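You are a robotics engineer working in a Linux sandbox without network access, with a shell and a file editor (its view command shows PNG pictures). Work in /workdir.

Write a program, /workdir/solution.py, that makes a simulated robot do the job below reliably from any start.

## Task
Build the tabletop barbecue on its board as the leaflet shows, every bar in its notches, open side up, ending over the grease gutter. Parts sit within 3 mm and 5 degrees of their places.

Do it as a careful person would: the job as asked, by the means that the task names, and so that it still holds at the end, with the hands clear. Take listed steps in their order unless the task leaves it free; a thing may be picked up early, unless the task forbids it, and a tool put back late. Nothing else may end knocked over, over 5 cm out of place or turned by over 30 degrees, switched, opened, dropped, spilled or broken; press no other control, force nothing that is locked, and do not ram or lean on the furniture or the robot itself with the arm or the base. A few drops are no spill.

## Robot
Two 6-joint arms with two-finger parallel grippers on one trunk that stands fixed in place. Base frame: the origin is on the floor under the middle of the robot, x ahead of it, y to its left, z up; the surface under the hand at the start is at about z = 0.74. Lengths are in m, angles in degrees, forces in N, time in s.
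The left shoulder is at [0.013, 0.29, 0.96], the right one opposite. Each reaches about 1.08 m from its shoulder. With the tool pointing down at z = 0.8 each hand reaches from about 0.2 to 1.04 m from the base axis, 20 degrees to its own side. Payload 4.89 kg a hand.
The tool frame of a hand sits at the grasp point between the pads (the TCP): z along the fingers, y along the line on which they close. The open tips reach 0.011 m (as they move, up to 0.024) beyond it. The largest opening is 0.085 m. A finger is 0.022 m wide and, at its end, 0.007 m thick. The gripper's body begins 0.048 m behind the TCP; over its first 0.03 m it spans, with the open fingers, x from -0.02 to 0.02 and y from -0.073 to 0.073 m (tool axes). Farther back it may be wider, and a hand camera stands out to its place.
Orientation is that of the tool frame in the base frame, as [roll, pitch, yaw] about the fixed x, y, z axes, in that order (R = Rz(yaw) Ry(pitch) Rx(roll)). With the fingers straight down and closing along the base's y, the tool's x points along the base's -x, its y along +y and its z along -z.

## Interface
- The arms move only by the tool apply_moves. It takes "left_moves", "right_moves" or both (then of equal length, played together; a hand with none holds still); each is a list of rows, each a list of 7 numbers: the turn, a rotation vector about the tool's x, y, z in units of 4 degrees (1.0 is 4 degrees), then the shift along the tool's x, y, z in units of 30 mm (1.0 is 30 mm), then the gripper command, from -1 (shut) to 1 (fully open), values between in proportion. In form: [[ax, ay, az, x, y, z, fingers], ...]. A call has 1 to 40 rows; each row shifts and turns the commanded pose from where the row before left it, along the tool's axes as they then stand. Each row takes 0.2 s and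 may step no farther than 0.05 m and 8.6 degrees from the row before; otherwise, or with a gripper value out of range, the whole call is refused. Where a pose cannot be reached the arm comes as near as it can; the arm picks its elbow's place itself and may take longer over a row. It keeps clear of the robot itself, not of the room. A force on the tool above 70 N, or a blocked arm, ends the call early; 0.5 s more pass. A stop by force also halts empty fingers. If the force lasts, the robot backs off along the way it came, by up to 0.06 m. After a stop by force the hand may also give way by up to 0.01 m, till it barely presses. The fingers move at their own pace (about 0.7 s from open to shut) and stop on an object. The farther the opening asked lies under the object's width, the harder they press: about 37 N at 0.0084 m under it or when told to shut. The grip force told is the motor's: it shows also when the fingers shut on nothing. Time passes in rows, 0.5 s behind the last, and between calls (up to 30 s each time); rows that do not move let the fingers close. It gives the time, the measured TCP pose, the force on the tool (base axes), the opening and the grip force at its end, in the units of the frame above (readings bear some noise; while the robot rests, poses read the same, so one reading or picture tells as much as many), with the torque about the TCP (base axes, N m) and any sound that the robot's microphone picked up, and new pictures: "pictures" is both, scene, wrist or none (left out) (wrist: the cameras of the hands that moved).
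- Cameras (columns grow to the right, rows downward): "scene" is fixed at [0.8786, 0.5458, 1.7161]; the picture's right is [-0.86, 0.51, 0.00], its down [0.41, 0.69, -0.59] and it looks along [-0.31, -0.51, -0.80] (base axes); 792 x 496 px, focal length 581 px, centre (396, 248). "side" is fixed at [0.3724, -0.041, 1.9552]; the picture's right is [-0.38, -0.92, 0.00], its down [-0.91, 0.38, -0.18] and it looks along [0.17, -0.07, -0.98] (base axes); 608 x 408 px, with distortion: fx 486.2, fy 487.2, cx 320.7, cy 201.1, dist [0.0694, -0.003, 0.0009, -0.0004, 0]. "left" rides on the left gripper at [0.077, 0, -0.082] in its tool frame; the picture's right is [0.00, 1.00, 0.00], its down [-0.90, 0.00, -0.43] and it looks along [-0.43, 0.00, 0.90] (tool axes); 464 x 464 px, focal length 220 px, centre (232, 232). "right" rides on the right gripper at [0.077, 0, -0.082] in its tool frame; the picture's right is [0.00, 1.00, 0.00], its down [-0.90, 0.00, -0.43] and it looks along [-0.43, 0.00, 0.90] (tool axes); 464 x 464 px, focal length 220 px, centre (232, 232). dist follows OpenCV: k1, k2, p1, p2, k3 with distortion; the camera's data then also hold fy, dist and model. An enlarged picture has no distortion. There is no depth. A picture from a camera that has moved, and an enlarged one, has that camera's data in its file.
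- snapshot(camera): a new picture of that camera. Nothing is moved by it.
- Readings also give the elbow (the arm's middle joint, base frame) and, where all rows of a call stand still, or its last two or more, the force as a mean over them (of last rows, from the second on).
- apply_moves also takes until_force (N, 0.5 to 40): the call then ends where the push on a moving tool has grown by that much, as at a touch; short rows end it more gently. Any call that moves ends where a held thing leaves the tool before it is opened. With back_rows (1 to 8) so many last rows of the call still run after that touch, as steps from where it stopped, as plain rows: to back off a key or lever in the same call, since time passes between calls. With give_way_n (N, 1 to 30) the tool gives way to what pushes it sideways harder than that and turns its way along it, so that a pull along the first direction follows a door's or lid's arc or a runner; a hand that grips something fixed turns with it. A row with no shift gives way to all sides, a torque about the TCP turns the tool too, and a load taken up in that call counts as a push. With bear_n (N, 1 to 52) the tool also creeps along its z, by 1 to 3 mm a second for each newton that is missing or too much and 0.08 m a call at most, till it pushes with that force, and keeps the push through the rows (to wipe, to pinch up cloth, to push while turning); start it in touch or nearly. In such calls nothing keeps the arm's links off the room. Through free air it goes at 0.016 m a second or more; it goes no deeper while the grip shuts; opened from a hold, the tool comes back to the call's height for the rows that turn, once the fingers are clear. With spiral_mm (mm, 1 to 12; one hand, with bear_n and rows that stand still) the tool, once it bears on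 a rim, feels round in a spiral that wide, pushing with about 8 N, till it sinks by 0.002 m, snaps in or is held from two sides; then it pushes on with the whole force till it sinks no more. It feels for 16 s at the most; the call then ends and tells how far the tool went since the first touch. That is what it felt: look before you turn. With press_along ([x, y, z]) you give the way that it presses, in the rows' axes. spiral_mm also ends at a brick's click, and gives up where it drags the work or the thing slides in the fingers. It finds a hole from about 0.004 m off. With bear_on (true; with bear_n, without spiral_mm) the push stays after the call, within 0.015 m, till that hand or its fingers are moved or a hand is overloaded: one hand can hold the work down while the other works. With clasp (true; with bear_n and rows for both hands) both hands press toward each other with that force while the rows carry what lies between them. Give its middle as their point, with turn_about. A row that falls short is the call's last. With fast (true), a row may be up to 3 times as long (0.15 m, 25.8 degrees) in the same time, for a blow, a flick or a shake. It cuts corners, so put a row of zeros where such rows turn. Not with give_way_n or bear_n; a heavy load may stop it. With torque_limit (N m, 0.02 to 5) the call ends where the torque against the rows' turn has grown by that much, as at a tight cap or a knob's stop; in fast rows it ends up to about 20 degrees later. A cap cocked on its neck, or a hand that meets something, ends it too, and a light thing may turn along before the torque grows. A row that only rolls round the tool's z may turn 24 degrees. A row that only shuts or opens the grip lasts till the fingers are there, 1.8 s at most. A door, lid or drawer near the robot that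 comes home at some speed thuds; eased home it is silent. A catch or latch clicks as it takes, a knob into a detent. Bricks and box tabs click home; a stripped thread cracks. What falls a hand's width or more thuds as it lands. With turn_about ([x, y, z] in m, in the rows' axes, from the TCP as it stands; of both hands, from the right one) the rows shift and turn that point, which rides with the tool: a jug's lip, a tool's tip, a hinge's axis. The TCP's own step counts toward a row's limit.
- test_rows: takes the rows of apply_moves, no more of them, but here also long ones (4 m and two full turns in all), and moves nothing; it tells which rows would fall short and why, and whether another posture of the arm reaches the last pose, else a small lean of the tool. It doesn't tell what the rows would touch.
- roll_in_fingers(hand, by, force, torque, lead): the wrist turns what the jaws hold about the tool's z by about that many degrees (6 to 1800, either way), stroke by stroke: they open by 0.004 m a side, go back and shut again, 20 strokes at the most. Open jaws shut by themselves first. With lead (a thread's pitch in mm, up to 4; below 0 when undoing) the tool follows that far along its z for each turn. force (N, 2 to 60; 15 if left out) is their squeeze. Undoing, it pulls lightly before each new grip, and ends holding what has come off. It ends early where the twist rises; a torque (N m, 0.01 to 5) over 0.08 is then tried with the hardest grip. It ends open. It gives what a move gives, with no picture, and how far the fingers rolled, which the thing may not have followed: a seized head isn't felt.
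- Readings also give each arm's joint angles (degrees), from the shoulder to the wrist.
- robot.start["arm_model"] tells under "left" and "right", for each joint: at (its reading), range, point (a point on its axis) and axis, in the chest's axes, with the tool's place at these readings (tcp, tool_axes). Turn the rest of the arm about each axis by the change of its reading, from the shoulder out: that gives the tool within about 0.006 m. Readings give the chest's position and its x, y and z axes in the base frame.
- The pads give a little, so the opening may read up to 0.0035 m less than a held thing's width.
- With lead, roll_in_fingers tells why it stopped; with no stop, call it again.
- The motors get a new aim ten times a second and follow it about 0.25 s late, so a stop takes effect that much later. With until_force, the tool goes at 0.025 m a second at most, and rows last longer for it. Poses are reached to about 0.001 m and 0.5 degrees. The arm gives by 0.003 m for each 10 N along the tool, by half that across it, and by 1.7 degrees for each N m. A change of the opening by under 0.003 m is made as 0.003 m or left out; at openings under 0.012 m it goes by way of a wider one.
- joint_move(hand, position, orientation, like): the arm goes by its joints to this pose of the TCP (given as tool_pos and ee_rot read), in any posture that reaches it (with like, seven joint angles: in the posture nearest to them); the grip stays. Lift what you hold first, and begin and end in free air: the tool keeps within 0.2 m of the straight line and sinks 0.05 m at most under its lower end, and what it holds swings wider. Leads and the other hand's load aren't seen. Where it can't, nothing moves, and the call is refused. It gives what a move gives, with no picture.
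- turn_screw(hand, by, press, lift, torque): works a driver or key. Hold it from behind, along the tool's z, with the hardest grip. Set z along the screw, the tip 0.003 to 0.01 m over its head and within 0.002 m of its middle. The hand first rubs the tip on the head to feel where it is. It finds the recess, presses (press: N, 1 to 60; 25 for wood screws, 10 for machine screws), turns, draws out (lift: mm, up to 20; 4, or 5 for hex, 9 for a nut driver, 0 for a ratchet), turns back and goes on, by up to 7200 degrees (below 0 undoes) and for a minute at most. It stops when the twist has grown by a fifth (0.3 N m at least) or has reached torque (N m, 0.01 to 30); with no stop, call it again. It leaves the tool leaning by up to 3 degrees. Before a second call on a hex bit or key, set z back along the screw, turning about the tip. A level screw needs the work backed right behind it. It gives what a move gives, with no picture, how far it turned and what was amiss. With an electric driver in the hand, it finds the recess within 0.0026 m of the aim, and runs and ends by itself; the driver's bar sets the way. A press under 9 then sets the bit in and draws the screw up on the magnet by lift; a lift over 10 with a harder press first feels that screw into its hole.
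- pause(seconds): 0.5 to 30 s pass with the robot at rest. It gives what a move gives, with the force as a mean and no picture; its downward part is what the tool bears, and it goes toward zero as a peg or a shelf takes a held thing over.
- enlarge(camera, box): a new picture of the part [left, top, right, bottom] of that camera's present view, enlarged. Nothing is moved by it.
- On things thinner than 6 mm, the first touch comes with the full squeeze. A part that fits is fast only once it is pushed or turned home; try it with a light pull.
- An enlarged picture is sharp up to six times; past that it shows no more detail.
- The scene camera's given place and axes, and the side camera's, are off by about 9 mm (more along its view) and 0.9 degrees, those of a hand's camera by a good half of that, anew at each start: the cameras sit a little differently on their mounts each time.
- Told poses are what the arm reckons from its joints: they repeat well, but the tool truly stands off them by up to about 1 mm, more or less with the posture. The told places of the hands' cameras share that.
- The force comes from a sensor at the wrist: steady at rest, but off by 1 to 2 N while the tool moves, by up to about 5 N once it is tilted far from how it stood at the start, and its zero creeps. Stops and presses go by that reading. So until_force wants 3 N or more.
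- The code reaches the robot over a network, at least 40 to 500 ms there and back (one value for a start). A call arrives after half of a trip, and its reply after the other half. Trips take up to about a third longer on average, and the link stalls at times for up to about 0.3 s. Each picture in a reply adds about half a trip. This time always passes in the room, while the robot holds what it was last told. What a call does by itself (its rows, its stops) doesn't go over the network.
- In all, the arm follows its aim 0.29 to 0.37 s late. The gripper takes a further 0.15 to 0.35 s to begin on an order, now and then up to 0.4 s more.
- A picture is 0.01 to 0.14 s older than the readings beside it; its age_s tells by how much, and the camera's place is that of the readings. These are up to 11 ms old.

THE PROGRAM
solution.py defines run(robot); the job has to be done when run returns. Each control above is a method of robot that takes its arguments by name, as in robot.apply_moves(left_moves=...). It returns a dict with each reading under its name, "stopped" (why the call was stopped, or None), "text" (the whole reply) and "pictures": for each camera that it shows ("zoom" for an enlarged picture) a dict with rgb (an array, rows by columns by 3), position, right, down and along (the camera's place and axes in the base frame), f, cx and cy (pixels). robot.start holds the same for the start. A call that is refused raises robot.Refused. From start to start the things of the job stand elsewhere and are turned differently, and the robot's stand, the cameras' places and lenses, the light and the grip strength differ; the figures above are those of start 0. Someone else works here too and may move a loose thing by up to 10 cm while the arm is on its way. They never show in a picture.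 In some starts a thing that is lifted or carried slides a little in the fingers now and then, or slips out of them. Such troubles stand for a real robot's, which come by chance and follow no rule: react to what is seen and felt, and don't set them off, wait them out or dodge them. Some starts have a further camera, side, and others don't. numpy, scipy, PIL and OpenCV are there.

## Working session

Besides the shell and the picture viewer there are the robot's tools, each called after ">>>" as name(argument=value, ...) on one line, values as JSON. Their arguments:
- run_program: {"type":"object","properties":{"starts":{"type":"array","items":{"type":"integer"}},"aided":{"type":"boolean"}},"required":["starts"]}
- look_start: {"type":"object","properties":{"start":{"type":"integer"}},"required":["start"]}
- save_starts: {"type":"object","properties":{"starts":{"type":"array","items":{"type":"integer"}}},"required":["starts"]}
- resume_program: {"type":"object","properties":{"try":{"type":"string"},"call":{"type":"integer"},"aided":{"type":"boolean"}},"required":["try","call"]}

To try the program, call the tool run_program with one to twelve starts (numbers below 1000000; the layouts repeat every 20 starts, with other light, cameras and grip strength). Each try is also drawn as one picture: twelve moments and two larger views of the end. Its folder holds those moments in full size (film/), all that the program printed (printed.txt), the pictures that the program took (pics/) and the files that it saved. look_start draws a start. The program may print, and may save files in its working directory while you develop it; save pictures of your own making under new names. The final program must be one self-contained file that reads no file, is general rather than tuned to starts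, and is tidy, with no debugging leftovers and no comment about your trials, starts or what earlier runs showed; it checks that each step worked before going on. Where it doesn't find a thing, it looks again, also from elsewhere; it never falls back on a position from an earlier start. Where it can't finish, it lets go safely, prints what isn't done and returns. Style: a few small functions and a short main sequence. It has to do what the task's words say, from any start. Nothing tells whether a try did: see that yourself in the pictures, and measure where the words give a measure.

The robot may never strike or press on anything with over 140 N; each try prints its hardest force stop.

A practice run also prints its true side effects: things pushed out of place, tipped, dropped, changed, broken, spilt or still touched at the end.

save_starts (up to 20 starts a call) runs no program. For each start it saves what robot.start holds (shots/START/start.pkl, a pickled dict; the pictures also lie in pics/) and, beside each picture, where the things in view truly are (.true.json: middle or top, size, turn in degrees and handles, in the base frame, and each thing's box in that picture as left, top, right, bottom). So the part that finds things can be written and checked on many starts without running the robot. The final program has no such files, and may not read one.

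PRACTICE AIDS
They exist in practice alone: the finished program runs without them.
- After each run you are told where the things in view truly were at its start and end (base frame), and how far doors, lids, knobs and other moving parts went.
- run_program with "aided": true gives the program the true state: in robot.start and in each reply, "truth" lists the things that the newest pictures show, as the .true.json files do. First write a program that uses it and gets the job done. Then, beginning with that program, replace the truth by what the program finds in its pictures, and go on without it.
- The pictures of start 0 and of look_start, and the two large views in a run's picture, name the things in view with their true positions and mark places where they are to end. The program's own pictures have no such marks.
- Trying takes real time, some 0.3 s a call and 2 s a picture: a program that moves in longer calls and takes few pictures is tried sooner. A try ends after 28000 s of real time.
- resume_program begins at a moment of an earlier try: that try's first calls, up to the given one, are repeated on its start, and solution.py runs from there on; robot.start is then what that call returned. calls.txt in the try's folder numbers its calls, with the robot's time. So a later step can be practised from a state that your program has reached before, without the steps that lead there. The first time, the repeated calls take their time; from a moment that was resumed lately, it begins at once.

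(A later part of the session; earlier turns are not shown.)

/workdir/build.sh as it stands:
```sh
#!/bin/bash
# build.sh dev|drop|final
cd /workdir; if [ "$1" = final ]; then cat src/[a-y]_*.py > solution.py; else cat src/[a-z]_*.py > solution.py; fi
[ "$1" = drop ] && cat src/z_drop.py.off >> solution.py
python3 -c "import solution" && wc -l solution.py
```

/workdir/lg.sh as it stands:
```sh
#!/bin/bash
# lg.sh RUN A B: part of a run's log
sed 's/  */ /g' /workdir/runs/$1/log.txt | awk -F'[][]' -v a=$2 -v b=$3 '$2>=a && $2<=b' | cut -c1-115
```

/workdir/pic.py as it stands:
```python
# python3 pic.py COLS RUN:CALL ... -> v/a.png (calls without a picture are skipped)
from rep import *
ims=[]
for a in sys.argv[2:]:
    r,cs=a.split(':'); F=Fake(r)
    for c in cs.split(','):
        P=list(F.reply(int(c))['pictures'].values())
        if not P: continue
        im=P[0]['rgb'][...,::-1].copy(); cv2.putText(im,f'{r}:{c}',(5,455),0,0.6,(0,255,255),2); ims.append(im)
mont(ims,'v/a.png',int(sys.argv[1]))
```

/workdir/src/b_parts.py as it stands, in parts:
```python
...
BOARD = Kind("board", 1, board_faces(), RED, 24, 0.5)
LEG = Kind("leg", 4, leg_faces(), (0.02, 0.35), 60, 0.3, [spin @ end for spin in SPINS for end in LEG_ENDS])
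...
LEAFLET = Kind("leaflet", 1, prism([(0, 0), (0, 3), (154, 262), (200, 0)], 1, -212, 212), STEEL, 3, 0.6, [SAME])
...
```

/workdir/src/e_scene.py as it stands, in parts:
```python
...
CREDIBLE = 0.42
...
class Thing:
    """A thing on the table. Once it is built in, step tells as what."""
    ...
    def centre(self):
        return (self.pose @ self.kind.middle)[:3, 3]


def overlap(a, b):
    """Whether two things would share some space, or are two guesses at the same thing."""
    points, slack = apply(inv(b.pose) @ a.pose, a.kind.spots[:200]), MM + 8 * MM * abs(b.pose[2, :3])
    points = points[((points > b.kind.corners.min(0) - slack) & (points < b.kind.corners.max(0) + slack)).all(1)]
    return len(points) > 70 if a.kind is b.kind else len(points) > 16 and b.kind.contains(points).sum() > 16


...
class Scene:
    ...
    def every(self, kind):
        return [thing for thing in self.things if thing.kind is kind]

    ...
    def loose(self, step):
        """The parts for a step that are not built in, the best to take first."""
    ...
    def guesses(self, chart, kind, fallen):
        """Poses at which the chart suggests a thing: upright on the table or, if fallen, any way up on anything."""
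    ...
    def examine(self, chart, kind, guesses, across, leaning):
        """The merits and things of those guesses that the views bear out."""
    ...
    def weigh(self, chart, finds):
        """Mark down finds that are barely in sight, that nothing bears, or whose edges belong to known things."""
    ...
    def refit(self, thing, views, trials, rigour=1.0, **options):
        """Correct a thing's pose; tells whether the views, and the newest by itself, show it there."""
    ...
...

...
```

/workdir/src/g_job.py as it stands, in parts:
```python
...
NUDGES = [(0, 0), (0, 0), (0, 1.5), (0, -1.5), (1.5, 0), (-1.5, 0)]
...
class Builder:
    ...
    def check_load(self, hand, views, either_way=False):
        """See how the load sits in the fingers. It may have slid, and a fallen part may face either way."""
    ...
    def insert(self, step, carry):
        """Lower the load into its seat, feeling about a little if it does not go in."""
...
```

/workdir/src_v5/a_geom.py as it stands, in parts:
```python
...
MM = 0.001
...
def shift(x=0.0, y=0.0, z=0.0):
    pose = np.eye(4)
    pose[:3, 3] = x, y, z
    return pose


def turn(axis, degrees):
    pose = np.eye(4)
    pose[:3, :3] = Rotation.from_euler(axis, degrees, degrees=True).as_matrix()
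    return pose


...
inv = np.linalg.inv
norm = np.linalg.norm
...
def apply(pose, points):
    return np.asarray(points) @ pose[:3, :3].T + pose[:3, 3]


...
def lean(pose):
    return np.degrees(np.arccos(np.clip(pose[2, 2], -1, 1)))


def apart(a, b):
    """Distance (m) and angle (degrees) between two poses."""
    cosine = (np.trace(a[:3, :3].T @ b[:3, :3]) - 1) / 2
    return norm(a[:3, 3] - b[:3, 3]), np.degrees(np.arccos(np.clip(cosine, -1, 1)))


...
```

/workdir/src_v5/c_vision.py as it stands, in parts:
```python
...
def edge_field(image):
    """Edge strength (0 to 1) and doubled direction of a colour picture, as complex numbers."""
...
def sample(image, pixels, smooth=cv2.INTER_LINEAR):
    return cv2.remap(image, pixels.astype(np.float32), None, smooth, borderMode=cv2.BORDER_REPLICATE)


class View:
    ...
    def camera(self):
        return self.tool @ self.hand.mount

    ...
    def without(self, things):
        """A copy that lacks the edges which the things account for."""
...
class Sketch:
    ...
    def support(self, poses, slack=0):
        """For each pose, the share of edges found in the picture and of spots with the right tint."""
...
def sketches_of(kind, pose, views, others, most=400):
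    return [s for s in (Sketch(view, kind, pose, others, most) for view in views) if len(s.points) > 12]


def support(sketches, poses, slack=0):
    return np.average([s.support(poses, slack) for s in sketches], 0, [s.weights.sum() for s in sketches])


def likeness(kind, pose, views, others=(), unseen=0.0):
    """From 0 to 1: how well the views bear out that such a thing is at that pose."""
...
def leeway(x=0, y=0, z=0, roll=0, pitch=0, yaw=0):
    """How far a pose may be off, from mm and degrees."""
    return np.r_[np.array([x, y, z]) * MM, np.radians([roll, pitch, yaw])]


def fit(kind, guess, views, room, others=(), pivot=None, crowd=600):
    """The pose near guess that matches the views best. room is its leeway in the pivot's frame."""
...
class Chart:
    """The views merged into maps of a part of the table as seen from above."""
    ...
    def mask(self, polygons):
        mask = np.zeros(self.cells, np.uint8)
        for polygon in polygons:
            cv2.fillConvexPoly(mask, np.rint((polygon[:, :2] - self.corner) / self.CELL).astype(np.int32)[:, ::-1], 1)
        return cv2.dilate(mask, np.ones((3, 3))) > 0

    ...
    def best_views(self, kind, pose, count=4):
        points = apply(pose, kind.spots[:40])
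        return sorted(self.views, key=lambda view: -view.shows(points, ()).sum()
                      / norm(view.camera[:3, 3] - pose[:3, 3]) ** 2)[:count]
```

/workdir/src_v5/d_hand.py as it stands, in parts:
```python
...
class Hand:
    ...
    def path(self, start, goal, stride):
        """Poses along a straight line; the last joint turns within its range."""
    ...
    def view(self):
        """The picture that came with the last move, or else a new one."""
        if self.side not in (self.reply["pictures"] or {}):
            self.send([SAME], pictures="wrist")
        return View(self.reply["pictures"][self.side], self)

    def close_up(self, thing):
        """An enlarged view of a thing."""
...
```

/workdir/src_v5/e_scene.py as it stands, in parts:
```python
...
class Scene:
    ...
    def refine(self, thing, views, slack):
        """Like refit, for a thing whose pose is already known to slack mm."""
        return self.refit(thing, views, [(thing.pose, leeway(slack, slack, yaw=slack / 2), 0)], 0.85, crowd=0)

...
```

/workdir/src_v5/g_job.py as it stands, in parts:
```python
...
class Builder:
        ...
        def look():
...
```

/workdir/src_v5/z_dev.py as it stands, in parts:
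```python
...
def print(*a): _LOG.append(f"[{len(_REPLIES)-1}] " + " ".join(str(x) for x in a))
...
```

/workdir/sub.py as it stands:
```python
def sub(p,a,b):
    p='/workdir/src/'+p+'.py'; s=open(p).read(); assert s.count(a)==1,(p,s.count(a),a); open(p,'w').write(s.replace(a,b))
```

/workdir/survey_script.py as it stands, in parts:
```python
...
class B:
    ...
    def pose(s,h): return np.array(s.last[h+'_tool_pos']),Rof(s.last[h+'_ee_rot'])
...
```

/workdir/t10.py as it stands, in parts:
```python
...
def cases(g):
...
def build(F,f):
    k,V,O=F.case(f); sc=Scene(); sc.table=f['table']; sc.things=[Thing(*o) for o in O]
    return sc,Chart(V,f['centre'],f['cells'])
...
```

```bash
cd /workdir && cat > e_tmp.py <<'EOF'
from sub import sub
sub('e_scene','''    def refine(self, thing, views, slack):
        """Like refit, for a thing whose pose is already known to slack mm."""
        return self.refit(thing, views, [(thing.pose, leeway(slack, slack, yaw=slack / 2), 0)], 0.85, crowd=0)
''','''    def refine_base(self, step, views):
        """Like refit, for what a step's part goes onto. Its pose is already known closely."""
        base = self.base(step)
        room = leeway(3, 3, yaw=1) if step.base is BOARD else leeway(0.4, 0.4, yaw=0.2)
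        return self.refit(base, views, [(base.pose, room, 0)], 0.85, crowd=600 * (step.base is BOARD))
''')
sub('g_job','''        def look():
            views, gripped = [hand.view(), hand.partner.close_up(hand.load)], hand.held
            self.check_load(hand, views)
            slide = inv(gripped @ LEG.middle) @ hand.held @ LEG.middle
            if step.kind is LEG and norm(slide[:2, 3]) < 2.5 * MM and lean(slide) < 4:
                # Unless a leg has clearly left its line, the grip tells that line better than the pictures do.
                hand.held = gripped @ shift(z=slide[2, 3])
            return views[0]

''','')
sub('g_job','''        hand.held = inv(hand.pose) @ hand.load.pose

''','''        hand.held = inv(hand.pose) @ hand.load.pose

    def watch_load(self, hand, gripped):
        """Check with both cameras a load that was gripped at a pose in the tool frame; returns the hand's own view."""
        load, views = hand.load, [hand.view(), hand.partner.close_up(hand.load)]
        self.check_load(hand, views)
        unmoved = Thing(load.kind, hand.pose @ gripped)
        x, y, z = load.centre - unmoved.centre
        # Loads slide downward. A small drift or lean may as well come from the other arm's camera.
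        if np.hypot(x, y) < 2.5 * MM:
            if load.kind is LEG and apart(load.pose, unmoved.pose)[1] < 4.5:
                load.pose = shift(x, y, z) @ unmoved.pose
            hand.held = inv(hand.pose) @ shift(-0.6 * x, -0.6 * y) @ load.pose
        return views[0]

''')
sub('g_job','''        seat = inv(base.pose) @ carry.goal
''','''        seat, gripped = inv(base.pose) @ carry.goal, hand.held
        entry, force = step.depth + 7 * MM, 8 if step.kind is LEG else 5
''')
sub('g_job','''        views, entry = [look()], step.depth + 7 * MM
''','''        views = [self.watch_load(hand, gripped)]
''')
sub('g_job','''        slack, force = (2, 8) if step.kind is LEG else (0.3, 5)
        for nudge in NUDGES:
            views.append(look())
            if not (self.scene.refine(base, views[-2:], slack) or self.scene.refine(base, [hand.partner.view()], slack)):
''','''        for nudge in NUDGES:
            views.append(self.watch_load(hand, gripped))
            if not (self.scene.refine_base(step, views[-2:]) or self.scene.refine_base(step, [hand.partner.view()])):
''')
sub('g_job','''                look()
''','''                self.watch_load(hand, gripped)
''')
sub('g_job','''        hand, thing, base = carry.hand, carry.hand.load, self.scene.base(step)
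''','''        hand, thing = carry.hand, carry.hand.load
''')
sub('g_job','''        self.scene.refine(base, views, 2 if step.base is BOARD else 0.5)
''','''        self.scene.refine_base(step, views)
''')
EOF
python3 e_tmp.py; rm e_tmp.py; grep -n "look()\|\.refine(" src/*.py; ./lg.sh 016_start61 124 150 | grep -v "fit\|verify"; cat t10.py; python3 pic.py 3 016_start61:85,87,89
```

```text
[124] found leg [1.081 0.399 0.748] -90 90 0.51
[124] NOTE plan leg None
[124] Trouble: no leg is to be had
[131] LACK leg 1
[148] found leg [0.623 0.236 0.748] 30 90 0.45
[148] NOTE plan leg ('left', 3.0, 16, 'direct')
# recorded searches for fallen parts against truth: python3 t10.py 'RUNGLOB' [-v]
from rep import *
from builtins import print
def cases(g):
  for d in sorted(glob.glob('runs/'+g)):
    F=Fake(d[5:])
    for f in F.F:
        if 'disc' not in f['o']: continue
        k=BY[f['kind']]; known=[(p@k.middle)[:3,3] for n,p in f['others'] if n==k.name]
        T={tuple(t['centre']):t for c in f['calls'] for t in F.R[c].get('truth') or [] if KN.get(t['name']) is k}
        miss=[t for c,t in T.items() if min([norm(c-x) for x in known]+[9])>0.008]
        if len(known)<k.count: yield d[5:],F,f,k,miss
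def build(F,f):
    k,V,O=F.case(f); sc=Scene(); sc.table=f['table']; sc.things=[Thing(*o) for o in O]
    return sc,Chart(V,f['centre'],f['cells'])
if __name__=='__main__':
  for run,F,f,k,miss in cases(sys.argv[1]):
    if len(sys.argv)>2 and str(max(f['calls'])) not in sys.argv[2:]: continue
    sc,ch=build(F,f); h,so=SOCKETS.get(k,(None,[])); t0=time.time()
    S=list(sc.weigh(ch,sc.examine(ch,k,[t.pose@x for t in sc.every(h) for x in so],4,k is LEG)))
    E=list(sc.weigh(ch,sc.examine(ch,k,sc.guesses(ch,k,True),7,True)))
    def show(E,others):
        E=[e for e in sorted(E,key=lambda e:-e[0]) if not any(overlap(e[1],o) for o in others)]
        return ' '.join(f"{m*100:.0f}/{likeness(*t,ch.best_views(*t),sc.things)*100:.0f}"+(f'*{lean(t.pose):.0f}' if min([norm(t.centre-u['centre']) for u in miss]+[9])<0.012 else '') for m,t in E[:4])
    print(run[4:],max(f['calls']),k.name[-4:],[(t['tilt'],round(100*norm(np.array(t['centre'][:2])-f['centre']))) for t in miss],'sock',show(S,sc.every(k)),'free',show(E,sc.things),f'{time.time()-t0:.0f}s')
```

View /workdir/v/a.png

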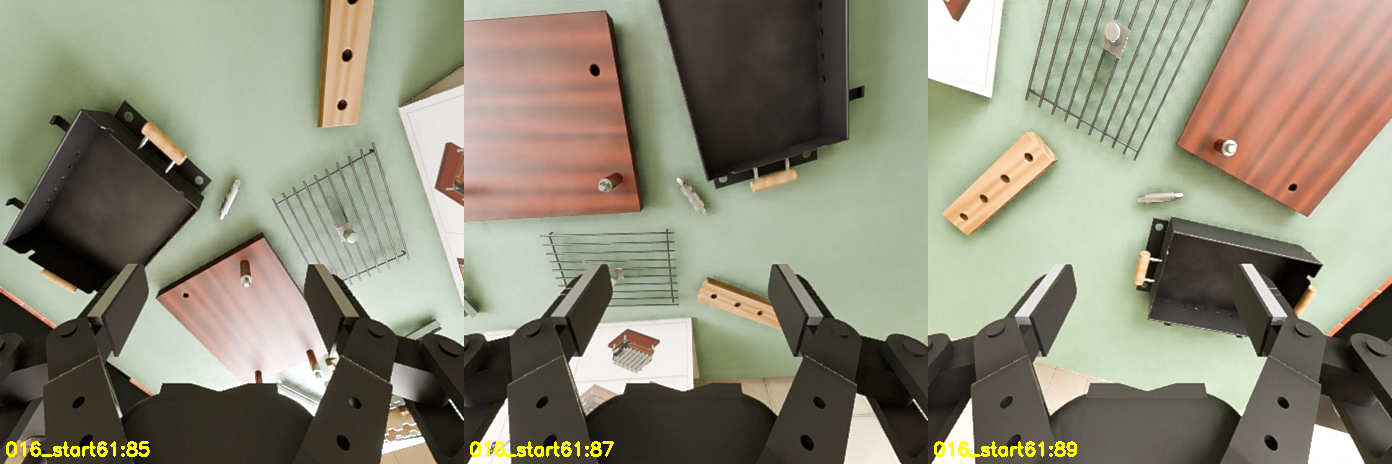

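```bash
cd /workdir && sed -i 's/h,so=SOCKETS.get(k,(None,\[\])); //; s/\[t.pose@x for t in sc.every(h) for x in so\]/[p@x for h,p in sc.things for x in SOCKETS.get((k,h),())]/' t10.py && cat > t29.py <<'EOF'
# why a lying leg is (not) found: python3 t29.py RUNGLOB
from t10 import *
for g in sys.argv[1:]:
  for run,F,f,k,miss in cases(g):
    miss=[t for t in miss if 60<t['tilt']<120 and (abs(np.array(t['centre'][:2])-f['centre'])<np.array(f['cells'])*.00115).all()]
    if k is not LEG or not miss: continue
    sc,ch=build(F,f); G=sc.guesses(ch,k,True); t=miss[0]; near=lambda p,r:min(norm((p@k.middle)[:3,3]-u['centre']) for u in miss)<r
    rank=[i for i,p in enumerate(G) if near(p,.02)]; E=list(sc.examine(ch,k,G,7,True)); CREDIBLE=0; import rep; rep.CREDIBLE=0; W=sorted(sc.weigh(ch,E),key=lambda e:-e[0]); W=[e for e in W if not any(overlap(e[1],o) for o in sc.things)]
    p=max((fit(k,shift(*t['centre'])@turn('z',y)@turn('y',90)@inv(k.middle),ch.best_views(k,shift(*t['centre'])),leeway(1,1,1,8,8),sc.things,crowd=96) for y in range(0,180,15)),key=lambda p:likeness(k,p,ch.best_views(k,p),sc.things))
    sup=lambda p:'%.2f/%.2f'%tuple(support(sketches_of(k,p,ch.best_views(k,p),sc.things),p[None],1)[:,0])
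    print(run[:3],run[9:],max(f['calls']),'z',t['centre'][2],'true',sup(p),'rank',rank[:2],len(G),'|',*[f"{m:.2f}{'*'*near(x.pose,.012)}({sup(x.pose)})" for m,x in [e for e in W if near(e[1].pose,.012)][:1]+[e for e in W if not near(e[1].pose,.04)][:1]],flush=True)
EOF
(timeout 570 python3 t29.py '016_start6*' '015_start43' > /tmp/a.txt 2>&1 & timeout 570 python3 t29.py '013_*' '014_start[01468]' > /tmp/b.txt 2>&1; wait); cat /tmp/a.txt /tmp/b.txt | cut -c1-130 | head -40
```

```text
Traceback (most recent call last):
  File "/workdir/t29.py", line 11, in <module>
    print(run[:3],run[9:],max(f['calls']),'z',t['centre'][2],'true',sup(p),'rank',rank[:2],len(G),'|',*[f"{m:.2f}{'*'*near(x.pose,
                                                                                                                  ~~~^~~~~~~~~~~~~
TypeError: can't multiply sequence by non-int of type 'numpy.bool'
Traceback (most recent call last):
  File "/workdir/t29.py", line 11, in <module>
    print(run[:3],run[9:],max(f['calls']),'z',t['centre'][2],'true',sup(p),'rank',rank[:2],len(G),'|',*[f"{m:.2f}{'*'*near(x.pose,
                                                                                                                  ~~~^~~~~~~~~~~~~
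TypeError: can't multiply sequence by non-int of type 'numpy.bool'
```

```bash
cd /workdir && sed -i "s/{'\*'\*near(x.pose,.012)}/{'*'*int(near(x.pose,.012))}/" t29.py && (timeout 570 python3 t29.py '016_start6*' '015_start43' > /tmp/a.txt 2>&1 & timeout 570 python3 t29.py '013_*' '014_start[01468]' > /tmp/b.txt 2>&1; wait); cat /tmp/a.txt /tmp/b.txt | cut -c1-130 | head -40
```

```text
016 60 49 z 0.772 true 0.56/0.94 rank [25] 27 | 0.71*(0.53/0.93) 0.30(0.51/0.99)
016 60 73 z 0.748 true 0.49/1.00 rank [0] 27 | 0.71*(0.53/1.00) 0.23(0.55/1.00)
016 61 89 z 0.748 true 0.50/0.97 rank [] 27 | 0.29(0.40/0.98)
016 61 106 z 0.748 true 0.49/0.97 rank [] 27 | 0.25(0.32/0.92)
016 61 124 z 0.748 true 0.54/0.97 rank [] 27 | 0.69(0.51/1.00)
016 61 148 z 0.748 true 0.46/0.99 rank [24] 27 | 0.61*(0.45/0.99) 0.22(0.50/1.00)
015 43 183 z 0.772 true 0.60/1.00 rank [0, 11] 27 | 0.76*(0.60/0.98) 0.24(0.41/1.00)
013 2 58 z 0.748 true 0.58/1.00 rank [4, 16] 27 | 0.77*(0.58/1.00) 0.37(0.39/0.86)
013 5 58 z 0.772 true 0.65/0.99 rank [0] 27 | 0.87*(0.65/1.00) 0.30(0.56/0.96)
014 4 58 z 0.748 true 0.49/1.00 rank [12] 27 | 0.62*(0.46/0.99) 0.30(0.38/1.00)
014 6 42 z 0.764 true 0.51/1.00 rank [6] 27 | 0.61*(0.48/1.00) 0.32(0.44/0.98)
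014 6 101 z 0.764 true 0.51/1.00 rank [5] 27 | 0.60*(0.47/1.00) 0.40(0.39/0.99)
014 6 118 z 0.764 true 0.51/1.00 rank [4] 27 | 0.61*(0.47/1.00) 0.42(0.41/0.97)
```

```bash
cd /workdir && cat > e_tmp.py <<'EOF'
from sub import sub
sub('c_vision','''                edges = edges + weight * edge_field(sample(view.image, pixels))
''','''                kept = sample(np.float32(view.edges.max(0) > 20), pixels) if view.thinned else 1
                edges = edges + weight * kept * edge_field(sample(view.image, pixels))
''')
sub('c_vision','''        view.edges = self.edges.copy()
''','''        view.edges, view.thinned = self.edges.copy(), True
''')
sub('c_vision','''        self.hand, self.tool = hand, hand.pose
''','''        self.hand, self.tool, self.thinned = hand, hand.pose, False
''')
sub('e_scene','''        faces = np.vstack([apply(pose, known.triangles) for known, pose in self.things])
''','''        faces = np.vstack([apply(pose, known.triangles) for known, pose in self.things])
        if fallen:
            chart = Chart([view.without(self.things) for view in chart.views], chart.centre, chart.cells)
''')
sub('g_job','''        self.unsure = self.scene.loose(step)[:1]
''','''        self.unsure = self.scene.loose(step)[:1]
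        self.scene.doubts += [thing.pose for thing in self.unsure]
''')
EOF
python3 e_tmp.py; rm e_tmp.py; (timeout 570 python3 t29.py '016_start6*' '015_start43' > /tmp/a.txt 2>&1 & timeout 570 python3 t29.py '013_*' '014_start[01468]' > /tmp/b.txt 2>&1; wait); cat /tmp/a.txt /tmp/b.txt | cut -c1-130 | head -40
```

```text
016 60 49 z 0.772 true 0.56/0.94 rank [0] 27 | 0.71*(0.53/0.93) 0.30(0.51/0.99)
016 60 73 z 0.748 true 0.49/1.00 rank [0] 27 | 0.71*(0.53/1.00) 0.28(0.53/0.98)
016 61 89 z 0.748 true 0.50/0.97 rank [7] 27 | 0.68*(0.51/0.98) 0.25(0.45/1.00)
016 61 106 z 0.748 true 0.49/0.97 rank [12] 27 | 0.66*(0.49/0.97) 0.60(0.45/1.00)
016 61 124 z 0.748 true 0.54/0.97 rank [] 27 | 0.69(0.51/1.00)
016 61 148 z 0.748 true 0.46/0.99 rank [7] 27 | 0.61*(0.45/0.99) 0.56(0.42/1.00)
015 43 183 z 0.772 true 0.60/1.00 rank [0, 2] 27 | 0.76*(0.60/0.98) 0.46(0.42/1.00)
013 2 58 z 0.748 true 0.58/1.00 rank [0, 1] 27 | 0.78*(0.58/1.00) 0.33(0.36/0.89)
013 5 58 z 0.772 true 0.65/0.99 rank [0] 27 | 0.87*(0.65/1.00) 0.34(0.48/0.75)
014 4 58 z 0.748 true 0.49/1.00 rank [4] 27 | 0.62*(0.46/0.99) 0.30(0.34/0.98)
014 6 42 z 0.764 true 0.51/1.00 rank [0, 5] 27 | 0.61*(0.48/1.00) 0.38(0.39/1.00)
014 6 101 z 0.764 true 0.51/1.00 rank [0, 10] 27 | 0.60*(0.47/1.00) 0.31(0.40/0.96)
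014 6 118 z 0.764 true 0.51/1.00 rank [0, 13] 27 | 0.61*(0.47/1.00) 0.35(0.37/1.00)
```

```bash
cd /workdir && cat > /tmp/q.py <<'EOF'
import sys; sys.path.insert(0,'/workdir')
from t10 import *
for run,F,f,k,miss in cases('016_start61'):
    if k is not LEG or max(f['calls']) not in (89,106,124): continue
    sc,ch=build(F,f); G=sc.guesses(ch,k,True); hull=np.float32(sc.table); dist=lambda p:cv2.pointPolygonTest(hull,tuple(map(float,p[:2])),True)*1000
    print(max(f['calls']),' '.join('%.0f,%.0f,%.0f:%.0f'%(*(p@k.middle)[:3,3]*100,dist((p@k.middle)[:3,3])) for p in G))
    print([(round(float(m),2),t.centre.round(3).tolist(),round(dist(t.centre))) for m,t in sc.weigh(ch,sc.examine(ch,k,G,7,True))])
print(sc.table.min(0),sc.table.max(0),sc.every(LEAFLET)[0].pose[:3,3])
EOF
python3 /tmp/q.py
```

```text
89 40,29,75:113 41,30,76:122 41,32,76:122 39,32,75:110 39,28,76:110 39,31,76:107 59,-3,77:305 62,24,75:341 50,39,77:218 52,40,76:231 42,37,75:131 43,37,77:144 43,37,75:144 38,28,77:98 38,31,77:95 48,2,77:199 47,6,77:192 44,38,77:156 42,38,76:139 60,-1,77:322 44,37,76:154 38,27,77:98 38,29,77:95 60,-3,77:320 85,35,77:224 41,37,76:124 44,37,75:159
[(0.68, [0.623, 0.236, 0.748], 341)]
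106 107,27,75:5 107,24,75:5 107,39,75:5 107,40,75:5 107,42,75:5 107,31,75:5 107,44,75:5 107,34,75:5 37,31,75:89 38,33,76:96 38,29,77:92 38,30,76:102 62,24,75:340 38,28,76:95 39,31,75:104 37,33,77:86 107,55,75:5 56,-44,77:252 80,31,76:275 107,60,75:5 81,32,76:268 53,-45,77:249 61,-44,77:257 81,34,77:263 107,-38,75:5 84,32,76:238 107,-51,75:5
[(0.6, [1.079, 0.264, 0.748], -4), (0.57, [1.079, 0.257, 0.748], -4), (0.47, [1.079, 0.391, 0.748], -4), (0.48, [1.078, 0.408, 0.748], -3), (0.44, [1.076, 0.428, 0.748], -1), (0.47, [1.077, 0.438, 0.748], -2), (0.47, [1.081, 0.354, 0.748], -6), (0.66, [0.624, 0.237, 0.748], 341), (0.47, [0.836, 0.317, 0.76], 239)]
124 107,40,75:5 38,29,76:97 38,30,76:94 107,52,75:5 38,30,75:92 107,38,75:5 38,29,75:94 38,26,75:100 38,28,75:97 107,48,75:5 107,31,75:5 107,54,75:5 37,33,75:86 107,35,75:5 107,37,75:5 38,-68,75:11 34,-68,75:10 107,60,75:5 33,-68,75:10 107,27,75:5 32,-68,75:10 37,34,77:89 40,-68,75:11 42,-68,75:11 44,-68,75:11 47,-68,75:11 107,64,75:5
[(0.69, [1.081, 0.399, 0.748], -6), (0.6, [1.081, 0.507, 0.748], -6), (0.44, [0.374, 0.3, 0.748], 91), (0.62, [1.081, 0.388, 0.748], -6), (0.44, [0.378, 0.28, 0.748], 95), (0.46, [0.381, 0.27, 0.748], 98), (0.46, [0.378, 0.283, 0.748], 95), (0.64, [1.08, 0.475, 0.748], -5), (0.54, [1.08, 0.308, 0.748], -5), (0.6, [1.081, 0.534, 0.748], -6), (0.44, [0.369, 0.329, 0.748], 85), (0.57, [1.08, 0.347, 0.748], -5), (0.6, [1.081, 0.367, 0.748], -6), (0.42, [0.347, -0.685, 0.748], 10), (0.44, [0.33, -0.685, 0.748], 10), (0.56, [1.079, 0.264, 0.748], -4), (0.44, [0.318, -0.685, 0.748], 10)]
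[ 0.28   -0.6975] [1.075 0.695] [ 8.69505124e-01 -5.52346053e-04  7.40000000e-01]
```

```bash
cd /workdir && cat > e_tmp.py <<'EOF'
from sub import sub
sub('e_scene','''        if fallen:
            chart = Chart(''','''        top = chart.mask([np.clip(self.table, self.table.min(0) + 0.02 * fallen, self.table.max(0) - 0.02 * fallen)])
        if fallen:
            chart = Chart(''')
sub('e_scene','''free = chart.mask([self.table]) & ~''','''free = top & ~''')
EOF
python3 e_tmp.py; rm e_tmp.py; (timeout 570 python3 t29.py '016_start61' > /tmp/a.txt 2>&1 & timeout 570 python3 t10.py '016_start[45]*' > /tmp/b.txt 2>&1; wait); cat /tmp/a.txt /tmp/b.txt | cut -c1-130 | head -40; cat src/z_drop.py.off
```

```text
016 61 89 z 0.748 true 0.50/0.97 rank [7] 27 | 0.68*(0.51/0.98) 0.25(0.45/1.00)
016 61 106 z 0.748 true 0.49/0.97 rank [4] 27 | 0.66*(0.49/0.97) 0.32(0.35/1.00)
016 61 124 z 0.748 true 0.54/0.97 rank [10] 27 | 0.73*(0.54/0.98) 0.41(0.30/0.90)
016 61 148 z 0.748 true 0.46/0.99 rank [7] 27 | 0.61*(0.45/0.99) 0.40(0.33/1.00)
start43 89 leg [(0, 0)] sock 50/41*0 free  13s
start43 329  bar [(2, 0)] sock  free 72/69*0 63/69*2 59/67*2 51/65 19s
start46 149 tter [(0, 7)] sock  free 68/76*0 48/77*180 47/72*90 17s
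start53 137 rate [(0, 6)] sock  free 93/69*0 83/69*0 80/61 80/61 13s
start54 131 rate [(0, 8)] sock  free 98/73*0 87/72*0 82/61 81/61 12s
start57 136 rate [(0, 1)] sock  free 93/69*0 83/69*0 78/60 78/58 14s
start57 238  bar [(45, 1)] sock  free 90/76*46 81/77*71 80/71*90 78/66*0 14s
# ---- practice only: lose parts on purpose, and get beliefs wrong on purpose
_P = {LEG: 0.25, FIREBOX: 0.3, GRATE: 0.3, GUTTER: 0.6, RAIL: 0.6, BAR: 0.4}
_S = dict(step=None, budget=None, fails=0, rng=None)
_bi = Builder.build_in
class _Quit(Exception): pass
def _build(self, step):
    if _S['rng'] is None: _S['rng'] = np.random.default_rng(int(self.hands[0].robot.start['pictures']['scene']['rgb'].sum()))
    r = _S['rng']
    if _S['step'] is not step:
        _S.update(step=step, fails=0, budget=None)
        if r.random() < _P[step.kind]:
            _S['budget'] = r.uniform(0.02, 0.06) if r.random() < 0.5 or step.kind is FIREBOX else r.uniform(0.06, 0.55)
    else:
        _S['fails'] += 1
        if _S['fails'] > 4: raise _Quit()
    _bi(self, step)
Builder.build_in = _build
_send = Hand.send
def _sd(self, steps, **o):
    if self.load and _S['budget'] is not None:
        for i, s in enumerate(steps):
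            _S['budget'] -= norm(s[:3, 3])
            if _S['budget'] < 0:
                _S['budget'] = None; thing = self.load
                if i > 0: _send(self, steps[:i])
                self.load = None; self.opening = self.width + 0.006; _send(self, steps[i:i + 2] + [SAME]); thing.pose = self.pose @ self.held
                print('NOTE DROP', thing.kind.name, thing.centre.round(3)); raise Mishap('dropped on purpose')
    return _send(self, steps, **o)
Hand.send = _sd
```

```bash
cd /workdir && ./build.sh dev && timeout 400 python3 dry.py 3 6 7 18 2>&1 | tail -4 && rm -rf src_v6 && cp -r src src_v6
```

```text
1501 solution.py
3 l0 l0 l0 l1 l0 r0 r0 r0 r0 r0 r0 r0 r0 r0 r0 2356 [0.28 0.17] 10
6 l0 l0 l0 l0 l0 l0 r0 r0 r0 l0 l0 r0 r0 r0 r0 2432 [0.27 0.18] 13
7 l0 l0 l0 l0 l0 l0 r0 r0 r0 r0 r0 r0 r0 r0 r0 2365 [0.27 0.18] 11
18 l0 l0 l0 l0 l0 l0 r0 r0 r0 r0 r0 r0 r0 r0 r0 2408 [0.29 0.17] 11
```

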